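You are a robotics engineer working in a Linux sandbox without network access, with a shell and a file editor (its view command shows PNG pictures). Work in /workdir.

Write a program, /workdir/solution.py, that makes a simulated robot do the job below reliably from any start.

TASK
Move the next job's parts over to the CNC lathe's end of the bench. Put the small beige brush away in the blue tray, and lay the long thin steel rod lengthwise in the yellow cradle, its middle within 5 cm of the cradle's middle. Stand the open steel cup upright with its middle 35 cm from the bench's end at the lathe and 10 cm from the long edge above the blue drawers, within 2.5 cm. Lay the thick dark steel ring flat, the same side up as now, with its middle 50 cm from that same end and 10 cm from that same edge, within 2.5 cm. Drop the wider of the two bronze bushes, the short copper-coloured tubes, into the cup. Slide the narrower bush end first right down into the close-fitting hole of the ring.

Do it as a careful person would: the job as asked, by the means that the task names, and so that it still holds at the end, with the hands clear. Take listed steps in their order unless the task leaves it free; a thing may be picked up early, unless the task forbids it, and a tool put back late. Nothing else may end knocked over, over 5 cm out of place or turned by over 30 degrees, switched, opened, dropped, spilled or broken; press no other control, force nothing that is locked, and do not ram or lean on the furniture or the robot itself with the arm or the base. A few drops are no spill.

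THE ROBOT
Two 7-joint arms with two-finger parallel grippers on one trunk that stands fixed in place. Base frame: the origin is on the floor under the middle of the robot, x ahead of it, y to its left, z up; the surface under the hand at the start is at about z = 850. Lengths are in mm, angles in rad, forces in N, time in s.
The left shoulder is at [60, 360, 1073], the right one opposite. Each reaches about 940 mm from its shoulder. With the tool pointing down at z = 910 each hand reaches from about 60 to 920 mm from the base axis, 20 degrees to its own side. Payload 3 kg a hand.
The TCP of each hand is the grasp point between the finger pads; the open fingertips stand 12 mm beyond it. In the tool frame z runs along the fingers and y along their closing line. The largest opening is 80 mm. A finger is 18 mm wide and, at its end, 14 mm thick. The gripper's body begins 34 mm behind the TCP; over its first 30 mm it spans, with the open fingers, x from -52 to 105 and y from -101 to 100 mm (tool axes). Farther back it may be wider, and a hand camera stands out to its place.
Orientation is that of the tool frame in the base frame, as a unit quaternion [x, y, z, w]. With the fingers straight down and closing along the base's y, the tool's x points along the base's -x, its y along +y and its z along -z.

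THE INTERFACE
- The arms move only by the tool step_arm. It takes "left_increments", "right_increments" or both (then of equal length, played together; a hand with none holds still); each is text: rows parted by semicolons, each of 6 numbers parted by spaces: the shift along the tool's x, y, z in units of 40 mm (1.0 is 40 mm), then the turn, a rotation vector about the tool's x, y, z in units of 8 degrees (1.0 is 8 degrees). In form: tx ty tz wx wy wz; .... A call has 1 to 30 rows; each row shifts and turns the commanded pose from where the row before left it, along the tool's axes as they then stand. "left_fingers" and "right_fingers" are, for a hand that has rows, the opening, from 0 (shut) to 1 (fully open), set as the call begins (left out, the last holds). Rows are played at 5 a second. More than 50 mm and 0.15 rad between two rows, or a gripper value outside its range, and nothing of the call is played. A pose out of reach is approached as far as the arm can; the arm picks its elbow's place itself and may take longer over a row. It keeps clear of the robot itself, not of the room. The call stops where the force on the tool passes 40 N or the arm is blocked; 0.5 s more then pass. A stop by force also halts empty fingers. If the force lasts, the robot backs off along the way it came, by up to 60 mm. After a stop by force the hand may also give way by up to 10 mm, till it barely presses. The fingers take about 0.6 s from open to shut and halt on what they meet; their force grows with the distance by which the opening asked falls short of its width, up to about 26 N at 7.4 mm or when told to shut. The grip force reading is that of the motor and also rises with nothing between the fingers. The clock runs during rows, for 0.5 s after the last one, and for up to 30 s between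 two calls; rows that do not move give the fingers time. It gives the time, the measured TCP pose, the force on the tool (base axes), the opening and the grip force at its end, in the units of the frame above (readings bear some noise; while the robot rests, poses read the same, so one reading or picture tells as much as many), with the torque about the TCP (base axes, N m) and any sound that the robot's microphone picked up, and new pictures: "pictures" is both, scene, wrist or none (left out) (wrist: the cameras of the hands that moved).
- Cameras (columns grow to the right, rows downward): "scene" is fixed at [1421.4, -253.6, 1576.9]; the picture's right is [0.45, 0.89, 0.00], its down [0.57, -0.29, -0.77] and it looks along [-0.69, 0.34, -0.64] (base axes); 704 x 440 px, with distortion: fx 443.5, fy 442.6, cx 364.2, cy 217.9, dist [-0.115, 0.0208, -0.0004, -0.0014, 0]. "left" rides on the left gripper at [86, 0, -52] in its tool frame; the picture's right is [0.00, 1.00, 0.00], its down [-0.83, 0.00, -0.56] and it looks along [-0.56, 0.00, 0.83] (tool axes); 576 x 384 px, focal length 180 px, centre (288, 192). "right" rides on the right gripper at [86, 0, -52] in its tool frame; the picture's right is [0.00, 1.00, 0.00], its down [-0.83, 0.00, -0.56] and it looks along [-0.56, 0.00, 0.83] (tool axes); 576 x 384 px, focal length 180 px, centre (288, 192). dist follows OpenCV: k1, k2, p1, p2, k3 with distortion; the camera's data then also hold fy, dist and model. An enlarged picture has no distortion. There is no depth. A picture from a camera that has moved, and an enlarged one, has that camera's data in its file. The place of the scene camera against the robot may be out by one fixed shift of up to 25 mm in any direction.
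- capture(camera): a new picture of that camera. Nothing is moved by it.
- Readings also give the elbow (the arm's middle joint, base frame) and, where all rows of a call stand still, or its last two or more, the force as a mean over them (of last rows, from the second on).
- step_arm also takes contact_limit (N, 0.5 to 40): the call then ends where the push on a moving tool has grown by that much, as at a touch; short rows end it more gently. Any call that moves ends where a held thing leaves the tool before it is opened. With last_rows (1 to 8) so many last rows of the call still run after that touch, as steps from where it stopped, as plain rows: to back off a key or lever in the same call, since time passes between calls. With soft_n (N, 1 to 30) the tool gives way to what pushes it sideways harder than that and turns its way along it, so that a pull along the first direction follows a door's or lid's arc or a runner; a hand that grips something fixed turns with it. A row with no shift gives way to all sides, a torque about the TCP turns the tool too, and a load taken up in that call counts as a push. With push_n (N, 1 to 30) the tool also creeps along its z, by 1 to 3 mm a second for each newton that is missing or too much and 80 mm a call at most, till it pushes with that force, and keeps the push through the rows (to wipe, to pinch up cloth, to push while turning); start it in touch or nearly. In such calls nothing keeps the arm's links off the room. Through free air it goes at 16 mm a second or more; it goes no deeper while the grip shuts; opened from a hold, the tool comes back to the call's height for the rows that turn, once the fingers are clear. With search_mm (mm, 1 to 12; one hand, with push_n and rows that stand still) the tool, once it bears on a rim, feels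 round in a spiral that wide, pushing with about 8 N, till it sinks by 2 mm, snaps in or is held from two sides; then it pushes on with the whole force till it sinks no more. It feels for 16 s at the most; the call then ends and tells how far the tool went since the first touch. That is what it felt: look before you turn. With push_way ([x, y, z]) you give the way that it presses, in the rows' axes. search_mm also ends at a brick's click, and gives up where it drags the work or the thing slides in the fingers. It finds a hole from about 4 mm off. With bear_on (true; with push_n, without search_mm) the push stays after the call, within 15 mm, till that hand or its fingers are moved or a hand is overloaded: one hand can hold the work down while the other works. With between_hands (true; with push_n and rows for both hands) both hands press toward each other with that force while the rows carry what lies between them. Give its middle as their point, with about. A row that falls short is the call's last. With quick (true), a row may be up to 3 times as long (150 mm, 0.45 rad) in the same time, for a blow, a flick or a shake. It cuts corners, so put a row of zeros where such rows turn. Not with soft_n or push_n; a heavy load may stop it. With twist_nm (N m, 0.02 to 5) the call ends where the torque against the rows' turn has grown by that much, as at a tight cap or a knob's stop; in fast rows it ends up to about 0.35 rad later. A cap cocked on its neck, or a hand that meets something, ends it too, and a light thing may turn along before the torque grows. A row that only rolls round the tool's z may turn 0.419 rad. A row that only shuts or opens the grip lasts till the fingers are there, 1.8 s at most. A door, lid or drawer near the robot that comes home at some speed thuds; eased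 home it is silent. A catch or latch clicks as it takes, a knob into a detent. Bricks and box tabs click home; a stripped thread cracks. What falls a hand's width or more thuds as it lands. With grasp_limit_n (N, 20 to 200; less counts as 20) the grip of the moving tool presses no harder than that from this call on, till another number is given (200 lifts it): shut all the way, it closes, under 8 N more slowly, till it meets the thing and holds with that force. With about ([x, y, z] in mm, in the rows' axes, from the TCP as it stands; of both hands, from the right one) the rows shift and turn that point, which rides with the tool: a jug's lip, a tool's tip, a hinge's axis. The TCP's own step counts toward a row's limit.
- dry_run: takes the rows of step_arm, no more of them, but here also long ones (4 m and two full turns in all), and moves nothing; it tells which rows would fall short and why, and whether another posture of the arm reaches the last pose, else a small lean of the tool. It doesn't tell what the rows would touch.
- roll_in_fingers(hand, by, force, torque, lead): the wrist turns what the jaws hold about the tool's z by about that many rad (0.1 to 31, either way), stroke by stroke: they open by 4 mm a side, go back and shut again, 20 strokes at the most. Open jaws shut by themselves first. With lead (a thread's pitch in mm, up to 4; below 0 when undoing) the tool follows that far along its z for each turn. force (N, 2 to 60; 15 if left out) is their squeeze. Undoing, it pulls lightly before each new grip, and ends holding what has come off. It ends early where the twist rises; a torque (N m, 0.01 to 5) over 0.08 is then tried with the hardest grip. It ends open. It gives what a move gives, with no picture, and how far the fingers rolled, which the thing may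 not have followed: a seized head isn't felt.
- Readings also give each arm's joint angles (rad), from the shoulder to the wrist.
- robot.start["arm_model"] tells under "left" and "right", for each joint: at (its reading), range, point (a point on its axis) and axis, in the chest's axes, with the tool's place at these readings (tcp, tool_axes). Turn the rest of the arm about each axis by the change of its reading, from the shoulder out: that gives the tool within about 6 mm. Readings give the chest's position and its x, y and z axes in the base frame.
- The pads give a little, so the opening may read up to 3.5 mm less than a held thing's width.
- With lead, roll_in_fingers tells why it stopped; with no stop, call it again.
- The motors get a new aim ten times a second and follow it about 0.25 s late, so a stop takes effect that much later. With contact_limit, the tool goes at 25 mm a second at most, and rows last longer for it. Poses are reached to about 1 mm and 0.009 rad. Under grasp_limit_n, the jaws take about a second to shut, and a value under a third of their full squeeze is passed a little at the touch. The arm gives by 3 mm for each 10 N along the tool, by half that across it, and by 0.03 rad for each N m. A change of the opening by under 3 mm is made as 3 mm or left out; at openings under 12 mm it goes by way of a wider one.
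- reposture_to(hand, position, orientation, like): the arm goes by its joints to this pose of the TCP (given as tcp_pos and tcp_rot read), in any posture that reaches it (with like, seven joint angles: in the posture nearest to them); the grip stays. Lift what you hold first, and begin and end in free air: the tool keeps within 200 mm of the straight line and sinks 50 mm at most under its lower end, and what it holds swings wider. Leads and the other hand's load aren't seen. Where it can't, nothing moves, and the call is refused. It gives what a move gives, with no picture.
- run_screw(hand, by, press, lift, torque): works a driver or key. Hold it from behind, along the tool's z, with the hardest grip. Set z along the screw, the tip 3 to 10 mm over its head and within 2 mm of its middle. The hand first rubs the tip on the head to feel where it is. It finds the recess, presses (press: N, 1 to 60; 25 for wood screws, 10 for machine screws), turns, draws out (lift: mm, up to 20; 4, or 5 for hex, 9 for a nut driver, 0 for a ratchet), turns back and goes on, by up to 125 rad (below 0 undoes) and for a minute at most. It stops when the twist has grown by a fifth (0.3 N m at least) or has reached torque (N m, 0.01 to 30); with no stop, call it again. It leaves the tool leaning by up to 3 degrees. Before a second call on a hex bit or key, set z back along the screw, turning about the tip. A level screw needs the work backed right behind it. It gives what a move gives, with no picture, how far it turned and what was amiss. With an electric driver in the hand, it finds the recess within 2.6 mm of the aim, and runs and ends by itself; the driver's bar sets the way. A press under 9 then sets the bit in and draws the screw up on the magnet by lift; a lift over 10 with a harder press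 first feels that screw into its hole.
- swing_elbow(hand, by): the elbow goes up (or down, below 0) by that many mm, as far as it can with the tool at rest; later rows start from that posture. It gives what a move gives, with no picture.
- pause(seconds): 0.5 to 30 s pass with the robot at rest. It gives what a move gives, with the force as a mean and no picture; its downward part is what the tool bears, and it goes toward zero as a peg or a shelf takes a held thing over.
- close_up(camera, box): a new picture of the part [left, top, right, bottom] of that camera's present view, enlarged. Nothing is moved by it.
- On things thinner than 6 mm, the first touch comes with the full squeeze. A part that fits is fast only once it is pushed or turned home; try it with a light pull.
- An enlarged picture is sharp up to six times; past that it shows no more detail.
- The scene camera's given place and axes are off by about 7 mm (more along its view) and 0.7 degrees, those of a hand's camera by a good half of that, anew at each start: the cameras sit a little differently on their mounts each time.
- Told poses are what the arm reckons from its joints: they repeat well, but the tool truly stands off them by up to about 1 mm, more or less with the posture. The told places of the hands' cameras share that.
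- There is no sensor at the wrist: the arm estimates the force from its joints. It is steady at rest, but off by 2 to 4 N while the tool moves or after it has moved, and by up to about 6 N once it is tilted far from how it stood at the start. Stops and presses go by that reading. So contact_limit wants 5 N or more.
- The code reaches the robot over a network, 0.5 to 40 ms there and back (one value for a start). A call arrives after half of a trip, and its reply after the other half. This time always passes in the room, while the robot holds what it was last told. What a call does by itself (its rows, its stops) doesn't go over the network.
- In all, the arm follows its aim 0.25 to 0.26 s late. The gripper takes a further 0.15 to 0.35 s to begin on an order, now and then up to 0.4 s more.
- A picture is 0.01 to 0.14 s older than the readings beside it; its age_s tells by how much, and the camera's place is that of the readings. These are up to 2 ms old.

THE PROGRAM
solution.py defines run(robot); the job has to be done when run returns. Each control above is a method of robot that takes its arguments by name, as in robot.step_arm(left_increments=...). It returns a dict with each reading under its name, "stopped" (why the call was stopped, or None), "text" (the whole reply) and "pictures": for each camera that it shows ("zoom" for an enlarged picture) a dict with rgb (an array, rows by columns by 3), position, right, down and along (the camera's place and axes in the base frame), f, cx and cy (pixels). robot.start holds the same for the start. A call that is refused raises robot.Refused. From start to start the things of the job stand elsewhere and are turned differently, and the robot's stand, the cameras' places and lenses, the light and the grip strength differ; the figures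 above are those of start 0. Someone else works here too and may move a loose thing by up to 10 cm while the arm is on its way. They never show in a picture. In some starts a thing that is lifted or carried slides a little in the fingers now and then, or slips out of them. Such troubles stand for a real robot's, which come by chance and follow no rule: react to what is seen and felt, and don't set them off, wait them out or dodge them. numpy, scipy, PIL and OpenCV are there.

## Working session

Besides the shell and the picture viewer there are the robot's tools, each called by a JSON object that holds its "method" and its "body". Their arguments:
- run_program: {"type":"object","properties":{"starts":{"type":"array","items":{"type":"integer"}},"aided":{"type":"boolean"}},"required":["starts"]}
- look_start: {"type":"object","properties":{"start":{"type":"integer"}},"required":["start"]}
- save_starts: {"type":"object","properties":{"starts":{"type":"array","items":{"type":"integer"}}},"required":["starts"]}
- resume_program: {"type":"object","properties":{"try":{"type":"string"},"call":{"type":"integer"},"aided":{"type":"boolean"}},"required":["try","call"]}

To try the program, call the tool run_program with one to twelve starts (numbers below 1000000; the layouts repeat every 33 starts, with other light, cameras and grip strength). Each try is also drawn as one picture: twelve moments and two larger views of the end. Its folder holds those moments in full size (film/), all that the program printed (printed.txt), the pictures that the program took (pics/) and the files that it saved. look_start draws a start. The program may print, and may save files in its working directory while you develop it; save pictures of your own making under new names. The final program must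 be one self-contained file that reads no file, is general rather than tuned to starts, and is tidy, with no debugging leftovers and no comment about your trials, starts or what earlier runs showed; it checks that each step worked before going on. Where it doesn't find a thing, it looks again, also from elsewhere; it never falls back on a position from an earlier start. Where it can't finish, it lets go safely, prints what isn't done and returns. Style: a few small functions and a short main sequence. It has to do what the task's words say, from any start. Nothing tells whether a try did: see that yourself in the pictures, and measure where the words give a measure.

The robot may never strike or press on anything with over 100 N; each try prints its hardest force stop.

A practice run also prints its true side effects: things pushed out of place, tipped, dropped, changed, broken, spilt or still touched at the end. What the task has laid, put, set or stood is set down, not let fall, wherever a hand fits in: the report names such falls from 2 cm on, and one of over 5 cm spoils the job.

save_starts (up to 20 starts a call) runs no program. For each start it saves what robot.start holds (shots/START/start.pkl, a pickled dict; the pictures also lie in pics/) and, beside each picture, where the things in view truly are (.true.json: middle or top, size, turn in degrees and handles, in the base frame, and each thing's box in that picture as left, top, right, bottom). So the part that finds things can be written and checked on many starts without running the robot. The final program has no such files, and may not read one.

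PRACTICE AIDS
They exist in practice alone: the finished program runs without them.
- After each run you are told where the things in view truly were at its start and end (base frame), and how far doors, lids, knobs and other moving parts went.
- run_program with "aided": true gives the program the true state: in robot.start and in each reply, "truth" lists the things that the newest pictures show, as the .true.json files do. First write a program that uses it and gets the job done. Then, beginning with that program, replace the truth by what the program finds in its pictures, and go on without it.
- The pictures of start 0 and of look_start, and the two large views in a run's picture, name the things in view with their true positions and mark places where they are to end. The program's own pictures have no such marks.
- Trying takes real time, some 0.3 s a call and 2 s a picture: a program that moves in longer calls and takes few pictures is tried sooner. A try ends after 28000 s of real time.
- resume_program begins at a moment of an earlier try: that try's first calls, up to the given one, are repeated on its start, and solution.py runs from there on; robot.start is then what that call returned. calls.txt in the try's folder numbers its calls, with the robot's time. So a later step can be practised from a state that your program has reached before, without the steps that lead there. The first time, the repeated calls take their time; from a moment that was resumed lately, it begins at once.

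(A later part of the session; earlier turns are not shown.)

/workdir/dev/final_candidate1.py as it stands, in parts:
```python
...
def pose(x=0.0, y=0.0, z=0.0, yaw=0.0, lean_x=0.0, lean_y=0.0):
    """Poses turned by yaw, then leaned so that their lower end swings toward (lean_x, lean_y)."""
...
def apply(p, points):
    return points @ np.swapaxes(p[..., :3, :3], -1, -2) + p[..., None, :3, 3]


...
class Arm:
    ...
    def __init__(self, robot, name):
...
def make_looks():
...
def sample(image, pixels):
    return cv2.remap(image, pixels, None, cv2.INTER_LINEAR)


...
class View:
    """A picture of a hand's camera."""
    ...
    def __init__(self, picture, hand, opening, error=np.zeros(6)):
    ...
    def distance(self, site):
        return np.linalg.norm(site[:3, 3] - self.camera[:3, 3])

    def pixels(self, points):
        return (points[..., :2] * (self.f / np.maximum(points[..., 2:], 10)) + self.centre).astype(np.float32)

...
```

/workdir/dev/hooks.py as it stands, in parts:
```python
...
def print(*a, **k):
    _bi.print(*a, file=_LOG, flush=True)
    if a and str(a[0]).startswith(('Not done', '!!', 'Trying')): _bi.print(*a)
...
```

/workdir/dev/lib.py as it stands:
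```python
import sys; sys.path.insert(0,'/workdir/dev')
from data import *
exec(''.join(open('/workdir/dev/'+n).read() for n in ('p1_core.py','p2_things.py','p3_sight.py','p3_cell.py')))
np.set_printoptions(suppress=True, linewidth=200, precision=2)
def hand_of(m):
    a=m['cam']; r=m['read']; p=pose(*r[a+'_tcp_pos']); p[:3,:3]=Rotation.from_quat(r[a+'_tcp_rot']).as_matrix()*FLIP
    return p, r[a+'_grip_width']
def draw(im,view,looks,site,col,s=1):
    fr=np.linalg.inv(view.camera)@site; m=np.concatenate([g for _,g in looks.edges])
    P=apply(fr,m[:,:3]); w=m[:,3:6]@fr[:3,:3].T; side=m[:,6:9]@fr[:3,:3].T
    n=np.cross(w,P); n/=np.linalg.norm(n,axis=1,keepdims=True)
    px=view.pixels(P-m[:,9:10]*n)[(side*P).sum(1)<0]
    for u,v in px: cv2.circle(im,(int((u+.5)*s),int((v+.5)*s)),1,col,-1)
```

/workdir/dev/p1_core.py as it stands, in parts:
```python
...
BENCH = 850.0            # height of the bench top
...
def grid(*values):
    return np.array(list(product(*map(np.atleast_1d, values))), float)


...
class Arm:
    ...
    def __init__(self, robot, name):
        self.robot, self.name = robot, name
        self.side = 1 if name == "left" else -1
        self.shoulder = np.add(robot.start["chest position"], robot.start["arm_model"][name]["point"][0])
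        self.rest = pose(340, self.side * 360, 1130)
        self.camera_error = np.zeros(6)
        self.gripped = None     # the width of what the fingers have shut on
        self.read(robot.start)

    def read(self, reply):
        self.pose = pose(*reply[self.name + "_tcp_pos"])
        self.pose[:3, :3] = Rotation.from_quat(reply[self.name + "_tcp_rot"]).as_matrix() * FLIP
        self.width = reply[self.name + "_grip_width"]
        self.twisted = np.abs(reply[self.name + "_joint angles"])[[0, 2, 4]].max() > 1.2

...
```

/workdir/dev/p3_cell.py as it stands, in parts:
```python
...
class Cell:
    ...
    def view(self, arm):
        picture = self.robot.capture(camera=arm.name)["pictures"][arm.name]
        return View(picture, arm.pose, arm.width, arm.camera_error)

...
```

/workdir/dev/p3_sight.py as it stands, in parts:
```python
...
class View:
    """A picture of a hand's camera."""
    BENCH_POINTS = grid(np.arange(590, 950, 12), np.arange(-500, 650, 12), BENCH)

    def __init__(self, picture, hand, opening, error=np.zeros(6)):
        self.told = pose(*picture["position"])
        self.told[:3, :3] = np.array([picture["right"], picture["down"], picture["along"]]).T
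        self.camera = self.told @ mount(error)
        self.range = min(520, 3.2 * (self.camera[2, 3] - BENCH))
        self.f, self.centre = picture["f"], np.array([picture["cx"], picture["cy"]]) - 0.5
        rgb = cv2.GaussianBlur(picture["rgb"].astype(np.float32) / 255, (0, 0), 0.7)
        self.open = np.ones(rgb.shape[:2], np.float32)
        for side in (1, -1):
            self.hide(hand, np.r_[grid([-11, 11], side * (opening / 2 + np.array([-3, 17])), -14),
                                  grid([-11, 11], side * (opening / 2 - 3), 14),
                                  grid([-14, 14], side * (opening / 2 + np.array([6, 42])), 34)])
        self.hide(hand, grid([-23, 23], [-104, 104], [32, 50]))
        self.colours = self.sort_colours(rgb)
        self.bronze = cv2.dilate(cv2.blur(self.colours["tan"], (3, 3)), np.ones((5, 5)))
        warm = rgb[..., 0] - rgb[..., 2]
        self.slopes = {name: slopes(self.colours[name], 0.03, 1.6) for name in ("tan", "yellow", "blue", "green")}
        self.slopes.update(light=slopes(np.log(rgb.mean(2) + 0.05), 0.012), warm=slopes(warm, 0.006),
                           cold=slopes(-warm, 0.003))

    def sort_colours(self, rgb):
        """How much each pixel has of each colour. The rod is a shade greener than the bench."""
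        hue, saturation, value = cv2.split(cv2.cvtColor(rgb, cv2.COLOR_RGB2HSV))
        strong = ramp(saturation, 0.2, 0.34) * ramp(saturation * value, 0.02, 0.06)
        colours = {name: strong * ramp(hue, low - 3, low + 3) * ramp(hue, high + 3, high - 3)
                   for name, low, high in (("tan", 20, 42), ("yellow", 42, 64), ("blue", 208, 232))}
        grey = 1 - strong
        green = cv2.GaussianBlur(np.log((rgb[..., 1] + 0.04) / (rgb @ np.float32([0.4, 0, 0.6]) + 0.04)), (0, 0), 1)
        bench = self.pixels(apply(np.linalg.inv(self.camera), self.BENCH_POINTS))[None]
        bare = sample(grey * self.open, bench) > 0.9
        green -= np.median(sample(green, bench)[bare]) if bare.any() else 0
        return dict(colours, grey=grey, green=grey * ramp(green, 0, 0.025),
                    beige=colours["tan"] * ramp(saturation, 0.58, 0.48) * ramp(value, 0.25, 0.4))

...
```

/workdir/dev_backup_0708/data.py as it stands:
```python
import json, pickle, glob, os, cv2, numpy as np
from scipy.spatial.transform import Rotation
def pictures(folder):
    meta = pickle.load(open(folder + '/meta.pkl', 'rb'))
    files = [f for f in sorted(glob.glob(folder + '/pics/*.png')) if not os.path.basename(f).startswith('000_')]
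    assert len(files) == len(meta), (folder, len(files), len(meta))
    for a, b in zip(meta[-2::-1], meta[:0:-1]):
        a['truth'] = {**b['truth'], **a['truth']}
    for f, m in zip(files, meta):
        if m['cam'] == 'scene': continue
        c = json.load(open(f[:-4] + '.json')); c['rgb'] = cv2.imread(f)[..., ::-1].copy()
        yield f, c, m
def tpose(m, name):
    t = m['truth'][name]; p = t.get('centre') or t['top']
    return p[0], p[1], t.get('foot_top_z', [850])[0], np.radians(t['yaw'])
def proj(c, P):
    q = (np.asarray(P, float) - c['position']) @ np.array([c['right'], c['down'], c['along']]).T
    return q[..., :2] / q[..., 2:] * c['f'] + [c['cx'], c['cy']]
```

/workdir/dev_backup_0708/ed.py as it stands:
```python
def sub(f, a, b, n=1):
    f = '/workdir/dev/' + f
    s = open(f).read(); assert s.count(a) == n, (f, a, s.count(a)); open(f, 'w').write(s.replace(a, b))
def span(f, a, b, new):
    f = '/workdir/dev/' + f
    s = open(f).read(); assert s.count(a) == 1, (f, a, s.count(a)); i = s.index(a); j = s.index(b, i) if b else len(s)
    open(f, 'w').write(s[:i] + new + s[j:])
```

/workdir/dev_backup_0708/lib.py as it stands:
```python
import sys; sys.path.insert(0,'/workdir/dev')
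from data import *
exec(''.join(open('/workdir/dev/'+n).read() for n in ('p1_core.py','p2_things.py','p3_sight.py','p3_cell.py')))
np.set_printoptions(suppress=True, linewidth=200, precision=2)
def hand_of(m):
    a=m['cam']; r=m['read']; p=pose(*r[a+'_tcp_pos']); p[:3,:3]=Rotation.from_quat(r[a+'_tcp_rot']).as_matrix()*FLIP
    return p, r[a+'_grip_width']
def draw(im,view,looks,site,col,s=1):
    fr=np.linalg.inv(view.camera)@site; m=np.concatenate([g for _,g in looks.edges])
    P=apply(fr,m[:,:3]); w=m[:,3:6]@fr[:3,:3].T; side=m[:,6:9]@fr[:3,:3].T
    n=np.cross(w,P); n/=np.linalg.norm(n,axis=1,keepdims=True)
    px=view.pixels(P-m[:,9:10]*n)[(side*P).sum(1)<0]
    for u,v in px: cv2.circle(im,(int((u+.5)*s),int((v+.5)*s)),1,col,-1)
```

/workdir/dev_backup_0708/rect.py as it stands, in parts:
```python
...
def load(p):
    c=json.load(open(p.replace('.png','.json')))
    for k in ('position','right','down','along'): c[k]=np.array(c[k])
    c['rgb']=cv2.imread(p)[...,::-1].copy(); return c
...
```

View /tmp/b.png

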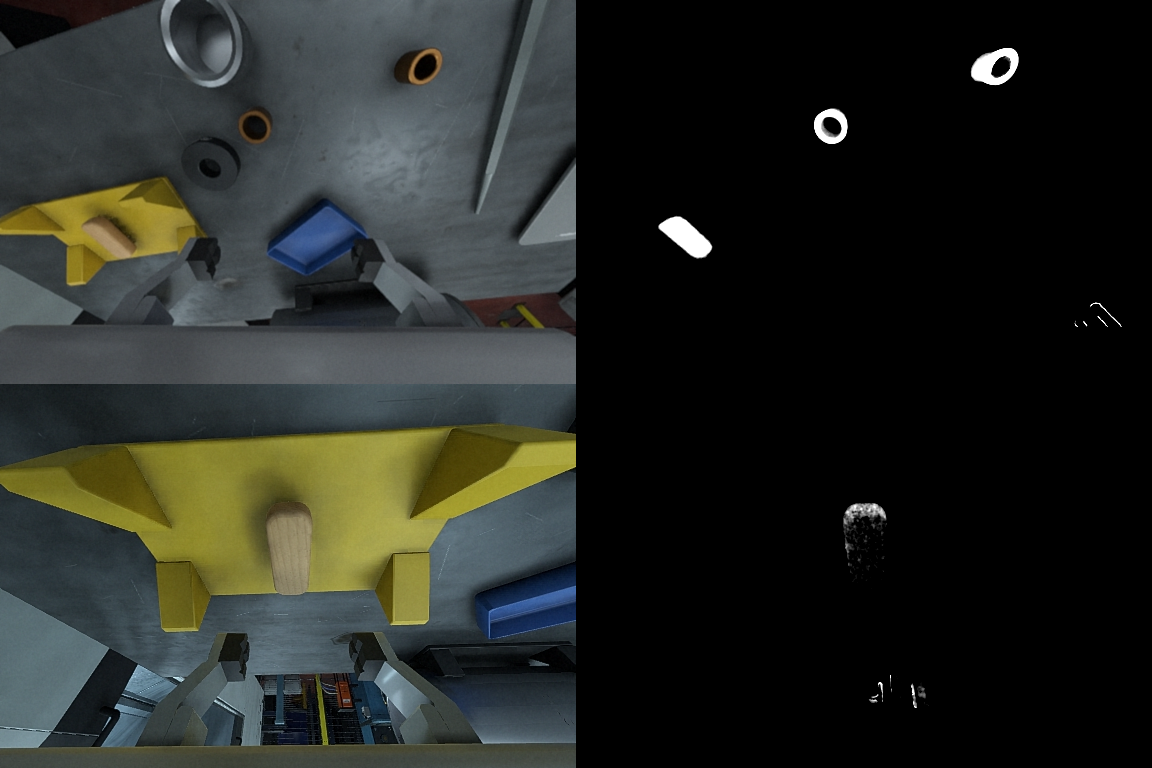

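```bash
cd /workdir; export OMP_NUM_THREADS=1 OPENBLAS_NUM_THREADS=1; cat > dev/colours.py <<'EOF'
import sys; sys.path.insert(0,'/workdir/dev')
from lib import *
L=make_looks(); R=[]; done=set()
for d in sorted(glob.glob('runs/*_start*'),reverse=True):
    s=d.split('start')[1]
    if s in done or not os.path.exists(d+'/meta.pkl'): continue
    try: P=pictures(d); first=next(P)
    except Exception as e: continue
    if not first[2]['truth']: continue
    done.add(s)
    for k,(f,c,m) in enumerate([first,*[p for _,p in zip(range(42),P)]]):
        if c['f']>200 or 'cam' not in m or m['cam'] not in('left','right'): continue
        hand,w=hand_of(m); View.sort_colours=lambda s,rgb:(_ for _ in ()).throw(StopIteration(s,rgb))
        v=View.__new__(View)
        try: v.__init__(c,hand,w)
        except (StopIteration,RuntimeError) as e: rgb=(e.__cause__ or e).args[1]
        inv=np.linalg.inv(v.camera); row=dict(run=d,s=int(s),cam=m['cam'],k=k)
        b=v.pixels(apply(inv,v.BENCH_POINTS))[None]; col=sample(rgb,b)[0]; ok=(sample(v.open,b)[0]>.99)&(col.min(1)>.62*col.max(1))&(col.max(1)<.95)&(col.max(1)>.08)
        row['n']=ok.sum(); row['bench']=np.exp(np.median(np.log(col[ok]/col[ok].mean(1,keepdims=True)),0)) if ok.any() else np.ones(3)
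        for n in ('brush','cradle','tray','wide bush','narrow bush','cup','ring','rod'):
            if n in m['seen'] and n in m['truth'] and m['truth'][n].get('foot_top_z',[850])[0]<865 and not m['truth'][n].get('tilt'):
                T=pose(*tpose(m,n)); px=v.pixels(apply(inv@T,L[n].spots))[None]; o=sample(v.open,px)[0]>.99
                if o.mean()>.7 and v.distance(T)<330: row[n]=np.median(sample(rgb,px)[0][o],0)
        R.append(row)
pickle.dump(R,open('/tmp/col.pkl','wb')); print(len(done),len(R))
EOF
timeout 560 python3 dev/colours.py; cat > /tmp/c2.py <<'EOF'
import pickle,numpy as np,cv2,collections
np.set_printoptions(suppress=True,precision=2,linewidth=200)
R=pickle.load(open('/tmp/col.pkl','rb'))
B=np.array([r['bench'] for r in R]); ref=np.median(B,0); print('bench',ref,np.percentile(B,[0,1,99,100],axis=0),'n',np.percentile([r['n'] for r in R],[0,1,10,50]))
G=collections.defaultdict(list)
for r in R: G[r['s'],r['cam']].append(r['bench'])
print('within-camera spread',np.percentile(np.concatenate([np.array(v)/np.median(v,0) for v in G.values()]),[0,1,50,99,100],axis=0))
def hsv(c): return cv2.cvtColor(np.float32(c)[None],cv2.COLOR_RGB2HSV)[0]
for n in ('brush','cradle','tray','wide bush','narrow bush','cup','ring','rod'):
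    rows=[r for r in R if n in r]; c=np.array([r[n] for r in rows]); b=np.array([r['bench'] for r in rows]); g=np.array([np.median(G[r['s'],r['cam']],0) for r in rows])
    for tag,x in (('raw',c),('pic',c/b*ref),('cam',c/g*ref)):
        h=hsv(x); q=[1,5,50,95,99]
        print(n[:6],tag,len(x),'H',np.percentile(h[:,0],q).round(1) if n not in('cup','ring','rod') else '','S',np.percentile(h[:,1],q),'V',np.percentile(h[:,2],[1,50,99]) if tag=='raw' else '')
EOF
python3 /tmp/c2.py
```

```text
69 2463
bench [0.95 1.02 1.03] [[0.84 1.   0.89]
 [0.85 1.   0.97]
 [1.01 1.04 1.12]
 [1.06 1.04 1.12]] n [ 55.   153.34 434.2  948.  ]
within-camera spread [[0.92 0.99 0.86]
 [0.99 1.   0.99]
 [1.   1.   1.  ]
 [1.01 1.   1.01]
 [1.13 1.02 1.05]]
brush raw 438 H [30.6 31.9 35.4 40.3 46.2] S [0.27 0.3  0.39 0.45 0.47] V [0.53 0.68 0.87]
brush pic 438 H [33.  33.8 35.4 36.6 37.4] S [0.3  0.33 0.39 0.43 0.44] V 
brush cam 438 H [33.4 34.1 35.4 36.5 37.1] S [0.3  0.34 0.39 0.43 0.44] V 
cradle raw 334 H [ 43.   44.7  47.8  56.2 146.3] S [0.14 0.55 0.66 0.73 0.75] V [0.38 0.64 0.77]
cradle pic 334 H [ 45.1  46.4  48.   50.7 139.5] S [0.11 0.55 0.66 0.72 0.73] V 
cradle cam 334 H [ 45.   46.5  48.   50.8 139.5] S [0.11 0.55 0.66 0.72 0.73] V 
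tray raw 199 H [207.8 213.4 218.  221.4 226.7] S [0.26 0.45 0.68 0.77 0.79] V [0.2  0.31 0.58]
tray pic 199 H [208.3 213.9 218.  221.8 231. ] S [0.21 0.44 0.68 0.76 0.78] V 
tray cam 199 H [208.4 213.6 218.1 221.7 231. ] S [0.21 0.44 0.68 0.77 0.79] V 
wide b raw 741 H [ 20.6  27.5  34.  139.7 203.1] S [0.03 0.06 0.45 0.7  0.77] V [0.11 0.36 0.9 ]
wide b pic 741 H [ 21.6  27.9  34.2 162.  204.7] S [0.03 0.06 0.45 0.7  0.76] V 
wide b cam 741 H [ 21.4  28.   34.  153.6 204.5] S [0.03 0.06 0.45 0.69 0.76] V 
narrow raw 782 H [  8.7  24.   33.5  96.4 193.5] S [0.03 0.08 0.46 0.68 0.75] V [0.14 0.36 0.84]
narrow pic 782 H [  9.9  23.7  33.1 104.  189.3] S [0.04 0.08 0.46 0.68 0.75] V 
narrow cam 782 H [ 10.   23.8  33.1  96.  185.2] S [0.04 0.08 0.46 0.69 0.75] V 
cup raw 675 H  S [0.01 0.02 0.07 0.17 0.41] V [0.13 0.34 0.71]
cup pic 675 H  S [0.02 0.04 0.07 0.13 0.4 ] V 
cup cam 675 H  S [0.02 0.04 0.07 0.13 0.4 ] V 
ring raw 976 H  S [0.01 0.02 0.08 0.16 0.19] V [0.11 0.33 0.51]
ring pic 976 H  S [0.03 0.06 0.08 0.11 0.16] V 
ring cam 976 H  S [0.04 0.06 0.08 0.11 0.15] V 
rod raw 567 H  S [0.03 0.05 0.09 0.3  0.49] V [0.03 0.42 0.66]
rod pic 567 H  S [0.05 0.06 0.09 0.28 0.48] V 
rod cam 567 H  S [0.05 0.06 0.09 0.28 0.49] V 
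```

```bash
cd /workdir; cat >> /tmp/c2.py <<'EOF'
print()
E=[(np.abs(np.log(r['bench']/np.median(G[r['s'],r['cam']],0))).max(),r['run'][5:],r['cam'],r['k'],r['n'],r['bench']) for r in R]
for e in sorted(E,key=lambda e:-e[0])[:10]: print(round(e[0],3),*e[1:])
M=sorted(((np.median(v,0),k) for k,v in G.items()),key=lambda m:m[0][0]); print([(k,m.round(2).tolist()) for m,k in M[:4]+M[-3:]])
EOF
python3 /tmp/c2.py | tail -11
```

```text
0.157 019_start100 right 9 142 [1.06 1.03 0.89]
0.084 024_start132 left 32 818 [0.85 1.03 1.12]
0.081 024_start132 right 37 2340 [0.92 1.02 1.06]
0.079 024_start132 left 42 1890 [0.85 1.03 1.12]
0.079 024_start132 left 33 1889 [0.85 1.03 1.12]
0.078 024_start132 right 38 1674 [0.92 1.02 1.06]
0.029 012_start77 left 15 110 [0.92 1.01 1.07]
0.029 022_start107 left 14 183 [0.98 1.02 1.  ]
0.029 022_start108 left 21 118 [0.99 1.   1.01]
0.029 012_start77 left 16 110 [0.92 1.01 1.07]
[((132, 'right'), [0.8500000238418579, 1.0299999713897705, 1.1200000047683716]), ((81, 'right'), [0.8999999761581421, 1.0199999809265137, 1.0800000429153442]), ((37, 'left'), [0.8999999761581421, 1.0199999809265137, 1.0800000429153442]), ((68, 'left'), [0.8999999761581421, 1.0299999713897705, 1.0700000524520874]), ((107, 'left'), [1.0099999904632568, 1.0199999809265137, 0.9700000286102295]), ((67, 'right'), [1.0099999904632568, 1.0199999809265137, 0.9700000286102295]), ((108, 'left'), [1.0099999904632568, 1.0, 0.9800000190734863])]
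```

```bash
cd /workdir/dev; cat > /tmp/e.py <<'EOF'
import sys; sys.path.insert(0,'/workdir/dev')
from ed import *
sub('p3_sight.py', '''    BENCH_POINTS = grid(np.arange(590, 950, 12), np.arange(-500, 650, 12), BENCH)

    def __init__(self, picture, hand, opening, error=np.zeros(6)):
''', '''    BENCH_POINTS = grid(np.arange(590, 950, 12), np.arange(-500, 650, 12), BENCH)
    BENCH_TINT = np.float32([0.95, 1.02, 1.03])

    def __init__(self, picture, hand, opening, error, tints):
''')
sub('p3_sight.py', '''        rgb = cv2.GaussianBlur(picture["rgb"].astype(np.float32) / 255, (0, 0), 0.7)
        self.open = np.ones(rgb.shape[:2], np.float32)
''', '''        self.bench = self.pixels(apply(np.linalg.inv(self.camera), self.BENCH_POINTS))[None]
        self.open = np.ones(picture["rgb"].shape[:2], np.float32)
''')
sub('p3_sight.py', '''        self.colours = self.sort_colours(rgb)
''', '''        rgb = self.balance(cv2.GaussianBlur(picture["rgb"].astype(np.float32) / 255, (0, 0), 0.7), tints)
        self.colours = self.sort_colours(rgb)
''')
sub('p3_sight.py', '''    def sort_colours(self, rgb):
''', '''    def balance(self, rgb, tints):
        """Takes out the camera's colour cast, going by the tints that it has seen on the bench, these included."""
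        bench = sample(rgb * self.open[..., None], self.bench)[0]
        bare = bench[bench.min(1) > 0.6 * bench.max(1)]
        tints.append(bare / bare.mean(1, keepdims=True))
        return rgb * self.BENCH_TINT / np.median(np.vstack([self.BENCH_TINT, *tints]), 0)

    def sort_colours(self, rgb):
''')
sub('p3_sight.py', '''        bench = self.pixels(apply(np.linalg.inv(self.camera), self.BENCH_POINTS))[None]
        bare = sample(grey * self.open, bench) > 0.9
        green -= np.median(sample(green, bench)[bare]) if bare.any() else 0
''', '''        bare = sample(grey * self.open, self.bench) > 0.9
        green -= np.median(sample(green, self.bench)[bare]) if bare.any() else 0
''')
sub('p3_cell.py', 'View(picture, arm.pose, arm.width, arm.camera_error)', 'View(picture, arm.pose, arm.width, arm.camera_error, arm.tints)')
sub('p1_core.py', '''        self.camera_error = np.zeros(6)
''', '''        self.camera_error, self.tints = np.zeros(6), []
''')
sub('data.py', "sorted(glob.glob(folder + '/pics/*.png'))", "sorted(glob.glob(folder + '/pics/*.png'), key=lambda f: int(os.path.basename(f).split('_')[0]))")
EOF
python3 /tmp/e.py; cd ..; export OMP_NUM_THREADS=1 OPENBLAS_NUM_THREADS=1; cat > dev/camstat.py <<'EOF'
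import sys; sys.path.insert(0,'/workdir/dev')
from lib import *
R=[]; done=set()
for d in sorted(glob.glob('runs/*_start*'),reverse=True):
    s=d.split('start')[1]
    if s in done or not os.path.exists(d+'/meta.pkl') or d<'runs/012': continue
    try: P=[p for _,p in zip(range(6),pictures(d))]
    except Exception: continue
    if len(P)<6: continue
    done.add(s)
    for f,c,m in (P[2],P[5]):
        hand,w=hand_of(m); v=View(c,hand,w,np.zeros(6),[]); g=c['rgb'].astype(np.float32).mean(2)
        b=sample(g*v.open,v.bench)[0]; b=b[b>0]
        hp=g-cv2.GaussianBlur(g,(0,0),1); noise=1.48*np.median(np.abs(hp[345:380]-0))
        gr=lambda s:np.linalg.norm(np.gradient(cv2.GaussianBlur(g,(0,0),s)),axis=0)
        e=gr(2)>np.percentile(gr(2),98)
        R.append((int(s),m['cam']=='left',np.median(b),noise,np.percentile(gr(.3)[e],90)/np.percentile(gr(2)[e],90),(c['rgb'].max(2)>252).mean()))
R=np.array(R); print(len(R)); print(np.percentile(R[:,2:],[0,5,50,95,100],axis=0))
for j in (2,3,4): o=np.argsort(R[:,j]); print(j,R[o[:3],:2].tolist(),R[o[-3:],:2].tolist())
EOF
python3 dev/camstat.py; python3 - <<'EOF'
import glob,re,collections,numpy as np
D=collections.defaultdict(list)
for f in sorted(glob.glob('runs/01[5-9]_*/log.txt')+glob.glob('runs/02[24]_*/log.txt')):
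    if '132' in f: continue
    for m in re.finditer(r'\b(BRUS|TRAY|CRAD|ROD|CUP|RING|WIDE|NARR) (\S+) \[(.*?)\]',open(f).read()):
        e=np.array(m[3].split(),float)
        if m[2]!='None' or np.linalg.norm(e[:3])<12: D[m[1]].append((float(m[2]) if m[2]!='None' else 0,f[5:17]))
for k,v in D.items(): a=np.array([x[0] for x in v]); print(k,len(a),'none',(a==0).sum(),np.percentile(a[a>0],[0,2,10,50]).round(2),[x[1] for x in v if x[0]==0][:5])
EOF
```

```text
96
[[ 72.4    0.5    1.86   0.  ]
 [ 76.96   0.61   2.19   0.  ]
 [ 91.46   1.23   2.7    0.  ]
 [103.27   2.08   3.63   0.01]
 [109.86   2.45   4.01   0.02]]
2 [[82.0, 0.0], [67.0, 0.0], [85.0, 1.0]] [[174.0, 0.0], [174.0, 1.0], [73.0, 1.0]]
3 [[75.0, 0.0], [105.0, 0.0], [105.0, 1.0]] [[115.0, 0.0], [78.0, 1.0], [76.0, 0.0]]
4 [[115.0, 0.0], [138.0, 0.0], [75.0, 1.0]] [[81.0, 1.0], [99.0, 0.0], [135.0, 1.0]]
BRUS 259 none 7 [0.42 0.59 0.64 0.79] ['018_start78/', '022_start75/', '024_start174', '024_start174', '024_start174']
ROD 229 none 0 [0.47 0.49 0.53 0.59] []
CRAD 37 none 0 [0.67 0.68 0.7  0.82] []
CUP 172 none 0 [0.48 0.5  0.54 0.59] []
WIDE 137 none 0 [0.5  0.51 0.6  0.81] []
TRAY 36 none 0 [0.57 0.57 0.67 0.77] []
RING 185 none 18 [0.61 0.63 0.67 0.72] ['019_start75/', '019_start75/', '019_start75/', '019_start75/', '019_start75/']
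NARR 213 none 0 [0.53 0.74 0.77 0.81] []
```

```bash
cd /workdir; ls; ls dev; wc -l dev/p*.py; cat dev/build.sh; cat dev/p1_core.py
```

```text
dev
dev_backup_0708
pics
runs
shots
solution.py
start0
base.py
base2.py
build.sh
camstat.py
colours.py
data.py
e1.py
e2.py
e3.py
e4.py
ed.py
errs.py
ev.py
final_candidate1.py
fuzz_plan.py
hand.py
hooks.py
lib.py
log.sh
m1.png
m2.png
mont.py
oracle.pkl
oracle.py
p1_core.py
p2_things.py
p3_cell.py
p3_sight.py
p3_truth.py
p4_job.py
plan_test.py
rect.py
replay.py
route_test.py
slips.py
str_test.py
tab.py
x_data.py
x_drop.py
x_ins.py
x_ins2.py
x_ins3.py
x_probe.py
x_true.py
  187 dev/p1_core.py
  260 dev/p2_things.py
  193 dev/p3_cell.py
  244 dev/p3_sight.py
   48 dev/p3_truth.py
  277 dev/p4_job.py
   26 dev/plan_test.py
 1235 total
#!/bin/bash
cd /workdir; cat dev/p1_core.py dev/p2_things.py dev/p3_sight.py dev/p3_cell.py dev/p4_job.py "$@" > solution.py; python3 -m pyflakes solution.py 2>/dev/null; python3 -c "import ast;ast.parse(open('solution.py').read())"
"""Moves the next job's parts to the lathe's end of the bench.

Lengths are in mm, angles in rad. A pose is a 4 x 4 matrix in the base frame. A hand's pose is
that of its TCP with z up from the fingers and x away from its camera.
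"""
from contextlib import suppress
from dataclasses import dataclass, field, replace
from itertools import product

import cv2
import numpy as np
from scipy.ndimage import gaussian_filter1d
from scipy.optimize import least_squares
from scipy.sparse.csgraph import dijkstra
from scipy.spatial import KDTree
from scipy.spatial.transform import Rotation

BENCH = 850.0            # height of the bench top
HOVER = 980.0            # height of an empty hand that travels
FLIP = np.array([-1.0, 1.0, -1.0])      # from a hand's axes to its tool's axes


class Trouble(Exception):
    """A step did not work."""


# ---------------------------------------------------------------- poses

def pose(x=0.0, y=0.0, z=0.0, yaw=0.0, lean_x=0.0, lean_y=0.0):
    """Poses turned by yaw, then leaned so that their lower end swings toward (lean_x, lean_y)."""
    x, y, z, yaw, lean_x, lean_y = np.broadcast_arrays(x, y, z, yaw, lean_x, lean_y)
    zero = np.zeros(x.size)
    turn = (Rotation.from_rotvec(np.c_[lean_y.ravel(), -lean_x.ravel(), zero])
            * Rotation.from_rotvec(np.c_[zero, zero, yaw.ravel()]))
    out = np.tile(np.eye(4), (x.size, 1, 1))
    out[:, :3, :3], out[:, :3, 3] = turn.as_matrix(), np.c_[x.ravel(), y.ravel(), z.ravel()]
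    return out.reshape(x.shape + (4, 4))


def poses(*values):
    """The poses for all combinations of the given values."""
    return pose(*np.array(list(product(*map(np.atleast_1d, values))), float).T)


def numbers(p):
    """The six numbers that pose() takes."""
    swing = -p[..., :2, 2]
    size = np.linalg.norm(swing, axis=-1, keepdims=True)
    lean = swing * np.arctan2(size, p[..., 2, 2:3]) / np.maximum(size, 1e-9)
    yaw = np.arctan2(p[..., 1, 0] - p[..., 0, 1], p[..., 0, 0] + p[..., 1, 1])
    return np.concatenate([p[..., :3, 3], yaw[..., None], lean], -1)


def apply(p, points):
    return points @ np.swapaxes(p[..., :3, :3], -1, -2) + p[..., None, :3, 3]


def raised(p, by):
    return pose(z=by) @ p


def apart(p, q):
    """The distance of two poses along the bench."""
    return np.linalg.norm(p[..., :2, 3] - q[..., :2, 3], axis=-1)


def wrap(angle):
    return (angle + np.pi) % (2 * np.pi) - np.pi


def ramp(value, low, high):
    return np.clip((value - low) / (high - low), 0, 1)


def grid(*values):
    return np.array(list(product(*map(np.atleast_1d, values))), float)


# ---------------------------------------------------------------- arms

class Arm:
    """One arm: its last readings, its reach and its moves."""
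    UPPER_ARM, FOREARM, FOREARM_KINK, WRIST_UP, WRIST_BACK = 326.5, 392.5, 0.21, 207.0, 88.0
    ELBOW_UP = [0, -0.9, 0, 2.6, 0, 1.4, 0]

    def __init__(self, robot, name):
        self.robot, self.name = robot, name
        self.side = 1 if name == "left" else -1
        self.shoulder = np.add(robot.start["chest position"], robot.start["arm_model"][name]["point"][0])
        self.rest = pose(340, self.side * 360, 1130)
        self.camera_error, self.tints = np.zeros(6), []
        self.gripped = None     # the width of what the fingers have shut on
        self.read(robot.start)

    def read(self, reply):
        self.pose = pose(*reply[self.name + "_tcp_pos"])
        self.pose[:3, :3] = Rotation.from_quat(reply[self.name + "_tcp_rot"]).as_matrix() * FLIP
        self.width = reply[self.name + "_grip_width"]
        self.twisted = np.abs(reply[self.name + "_joint angles"])[[0, 2, 4]].max() > 1.2

    def to_wrist(self, p):
        return p[..., :3, 3] + self.WRIST_UP * p[..., :3, 2] - self.shoulder

    def spare_reach(self, p):
        way = self.to_wrist(p)
        up = (way * p[..., :3, 2]).sum(-1)
        out = np.sqrt((way ** 2).sum(-1) - up ** 2)
        return self.UPPER_ARM + self.FOREARM - np.hypot(out - self.WRIST_BACK, up)

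    def straightness(self, p):
        """From 0 to 1, how near the hand comes to the line of the forearm, where the wrist would flip."""
        x, y, up = np.moveaxis(self.to_wrist(p), -1, 0)
        out = np.hypot(x, y) - self.WRIST_BACK
        far = np.hypot(out, up)
        cosine = (far ** 2 + self.FOREARM ** 2 - self.UPPER_ARM ** 2) / (2 * far * self.FOREARM)
        forearm = np.arctan2(out, -up) - np.arccos(np.minimum(cosine, 1)) - self.FOREARM_KINK
        lean = -(p[..., 0, 2] * x + p[..., 1, 2] * y) / np.hypot(x, y)
        return ramp(forearm - lean, 0.55, 0)

    def wrist(self, p):
        """The yaw at the middle of the last joint's range, and how far the pose is turned from it."""
        n = numbers(p)
        middle = np.arctan2(n[..., 1] - self.shoulder[1], n[..., 0] - self.shoulder[0]) - self.side * np.pi / 4
        return middle, wrap(n[..., 3] - middle)

    def play(self, rows, opening=None, **options):
        """Makes one call of step_arm; tells whether it ran to its end."""
        options[self.name + "_increments"] = ";".join(" ".join(f"{v:.5f}" for v in row) for row in rows)
        if opening is not None:
            options[self.name + "_fingers"], self.gripped = opening / 80, None
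        try:
            reply = self.robot.step_arm(**options)
        except self.robot.Refused:
            return False
        self.read(reply)
        return not reply["stopped"]

    def move(self, goal, step=48.0, **options):
        """Goes straight to a pose, easing in and out."""
        ends = np.array([self.pose, goal])
        first, last = np.c_[numbers(ends)[:, :3], sum(self.wrist(ends)), numbers(ends)[:, 4:]]
        way = last - first
        count = int(1.5 * max(np.linalg.norm(way[:3]) / step, np.linalg.norm(way[3:]) / 0.13)) + 2
        s = np.linspace(0, 1, count + 1)
        return self.follow(pose(*(first + np.outer(s * s * (3 - 2 * s), way)).T), **options)

    def follow(self, path, **options):
        """Goes through the poses; tells whether it got to the last one with no stop."""
        steps = np.linalg.inv(path[:-1]) @ path[1:]
        turns = np.degrees(Rotation.from_matrix(steps[:, :3, :3]).as_rotvec())
        rows = np.c_[steps[:, :3, 3] * FLIP / 40, turns * FLIP / 8]
        played = all(self.play(rows[i:i + 30], **options) for i in range(0, len(rows), 30))
        return played and np.linalg.norm(self.pose[:3, 3] - path[-1, :3, 3]) < 12

    def rise(self, height, **options):
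        by = height - self.pose[2, 3]
        return by < 3 or self.move(raised(self.pose, by), step=20, **options)

    def travel(self, goal, **options):
        """Takes the empty hand to a pose by a way over everything on the bench."""
        return self.rise(min(HOVER, goal[2, 3])) and self.move(goal, **options)

    def park(self):
        """Takes the empty hand back from the bench, and the arm into its plain posture."""
        self.travel(self.rest)
        with suppress(self.robot.Refused):
            self.read(self.robot.reposture_to(hand=self.name, position=self.rest[:3, 3].tolist(),
                                              orientation=[0, 1, 0, 0], like=self.ELBOW_UP))

    def grip(self, opening):
        self.play(np.zeros((4, 6)), opening)
        self.gripped = None if opening else self.width

    def holds(self):
        return self.gripped is not None and self.width > max(self.gripped - 5, 4)


def hand_points(opening):
    """Points on the underside of a hand with its fingers at this opening."""
    half = opening / 2
    finger = np.r_[grid([-9, 0, 9], [half, half + 7, half + 14], -12),
                   grid([-10, 10], half + 19, 13), grid([-10, 10], half + 24, 22)]
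    body = np.r_[grid([-20, 0, 20], np.linspace(-101, 101, 21), 34), grid([-28, 28], np.linspace(-100, 100, 9), 95)]
    block = grid([29, 40, 52], [-17, 0, 17], 44)
    camera = np.r_[grid(-90, [-22, 0, 22], 46), grid([-106, -72, -50], [-22, 0, 22], 62)]
    return np.r_[finger, finger * [1, -1, 1], body, block, camera]
```

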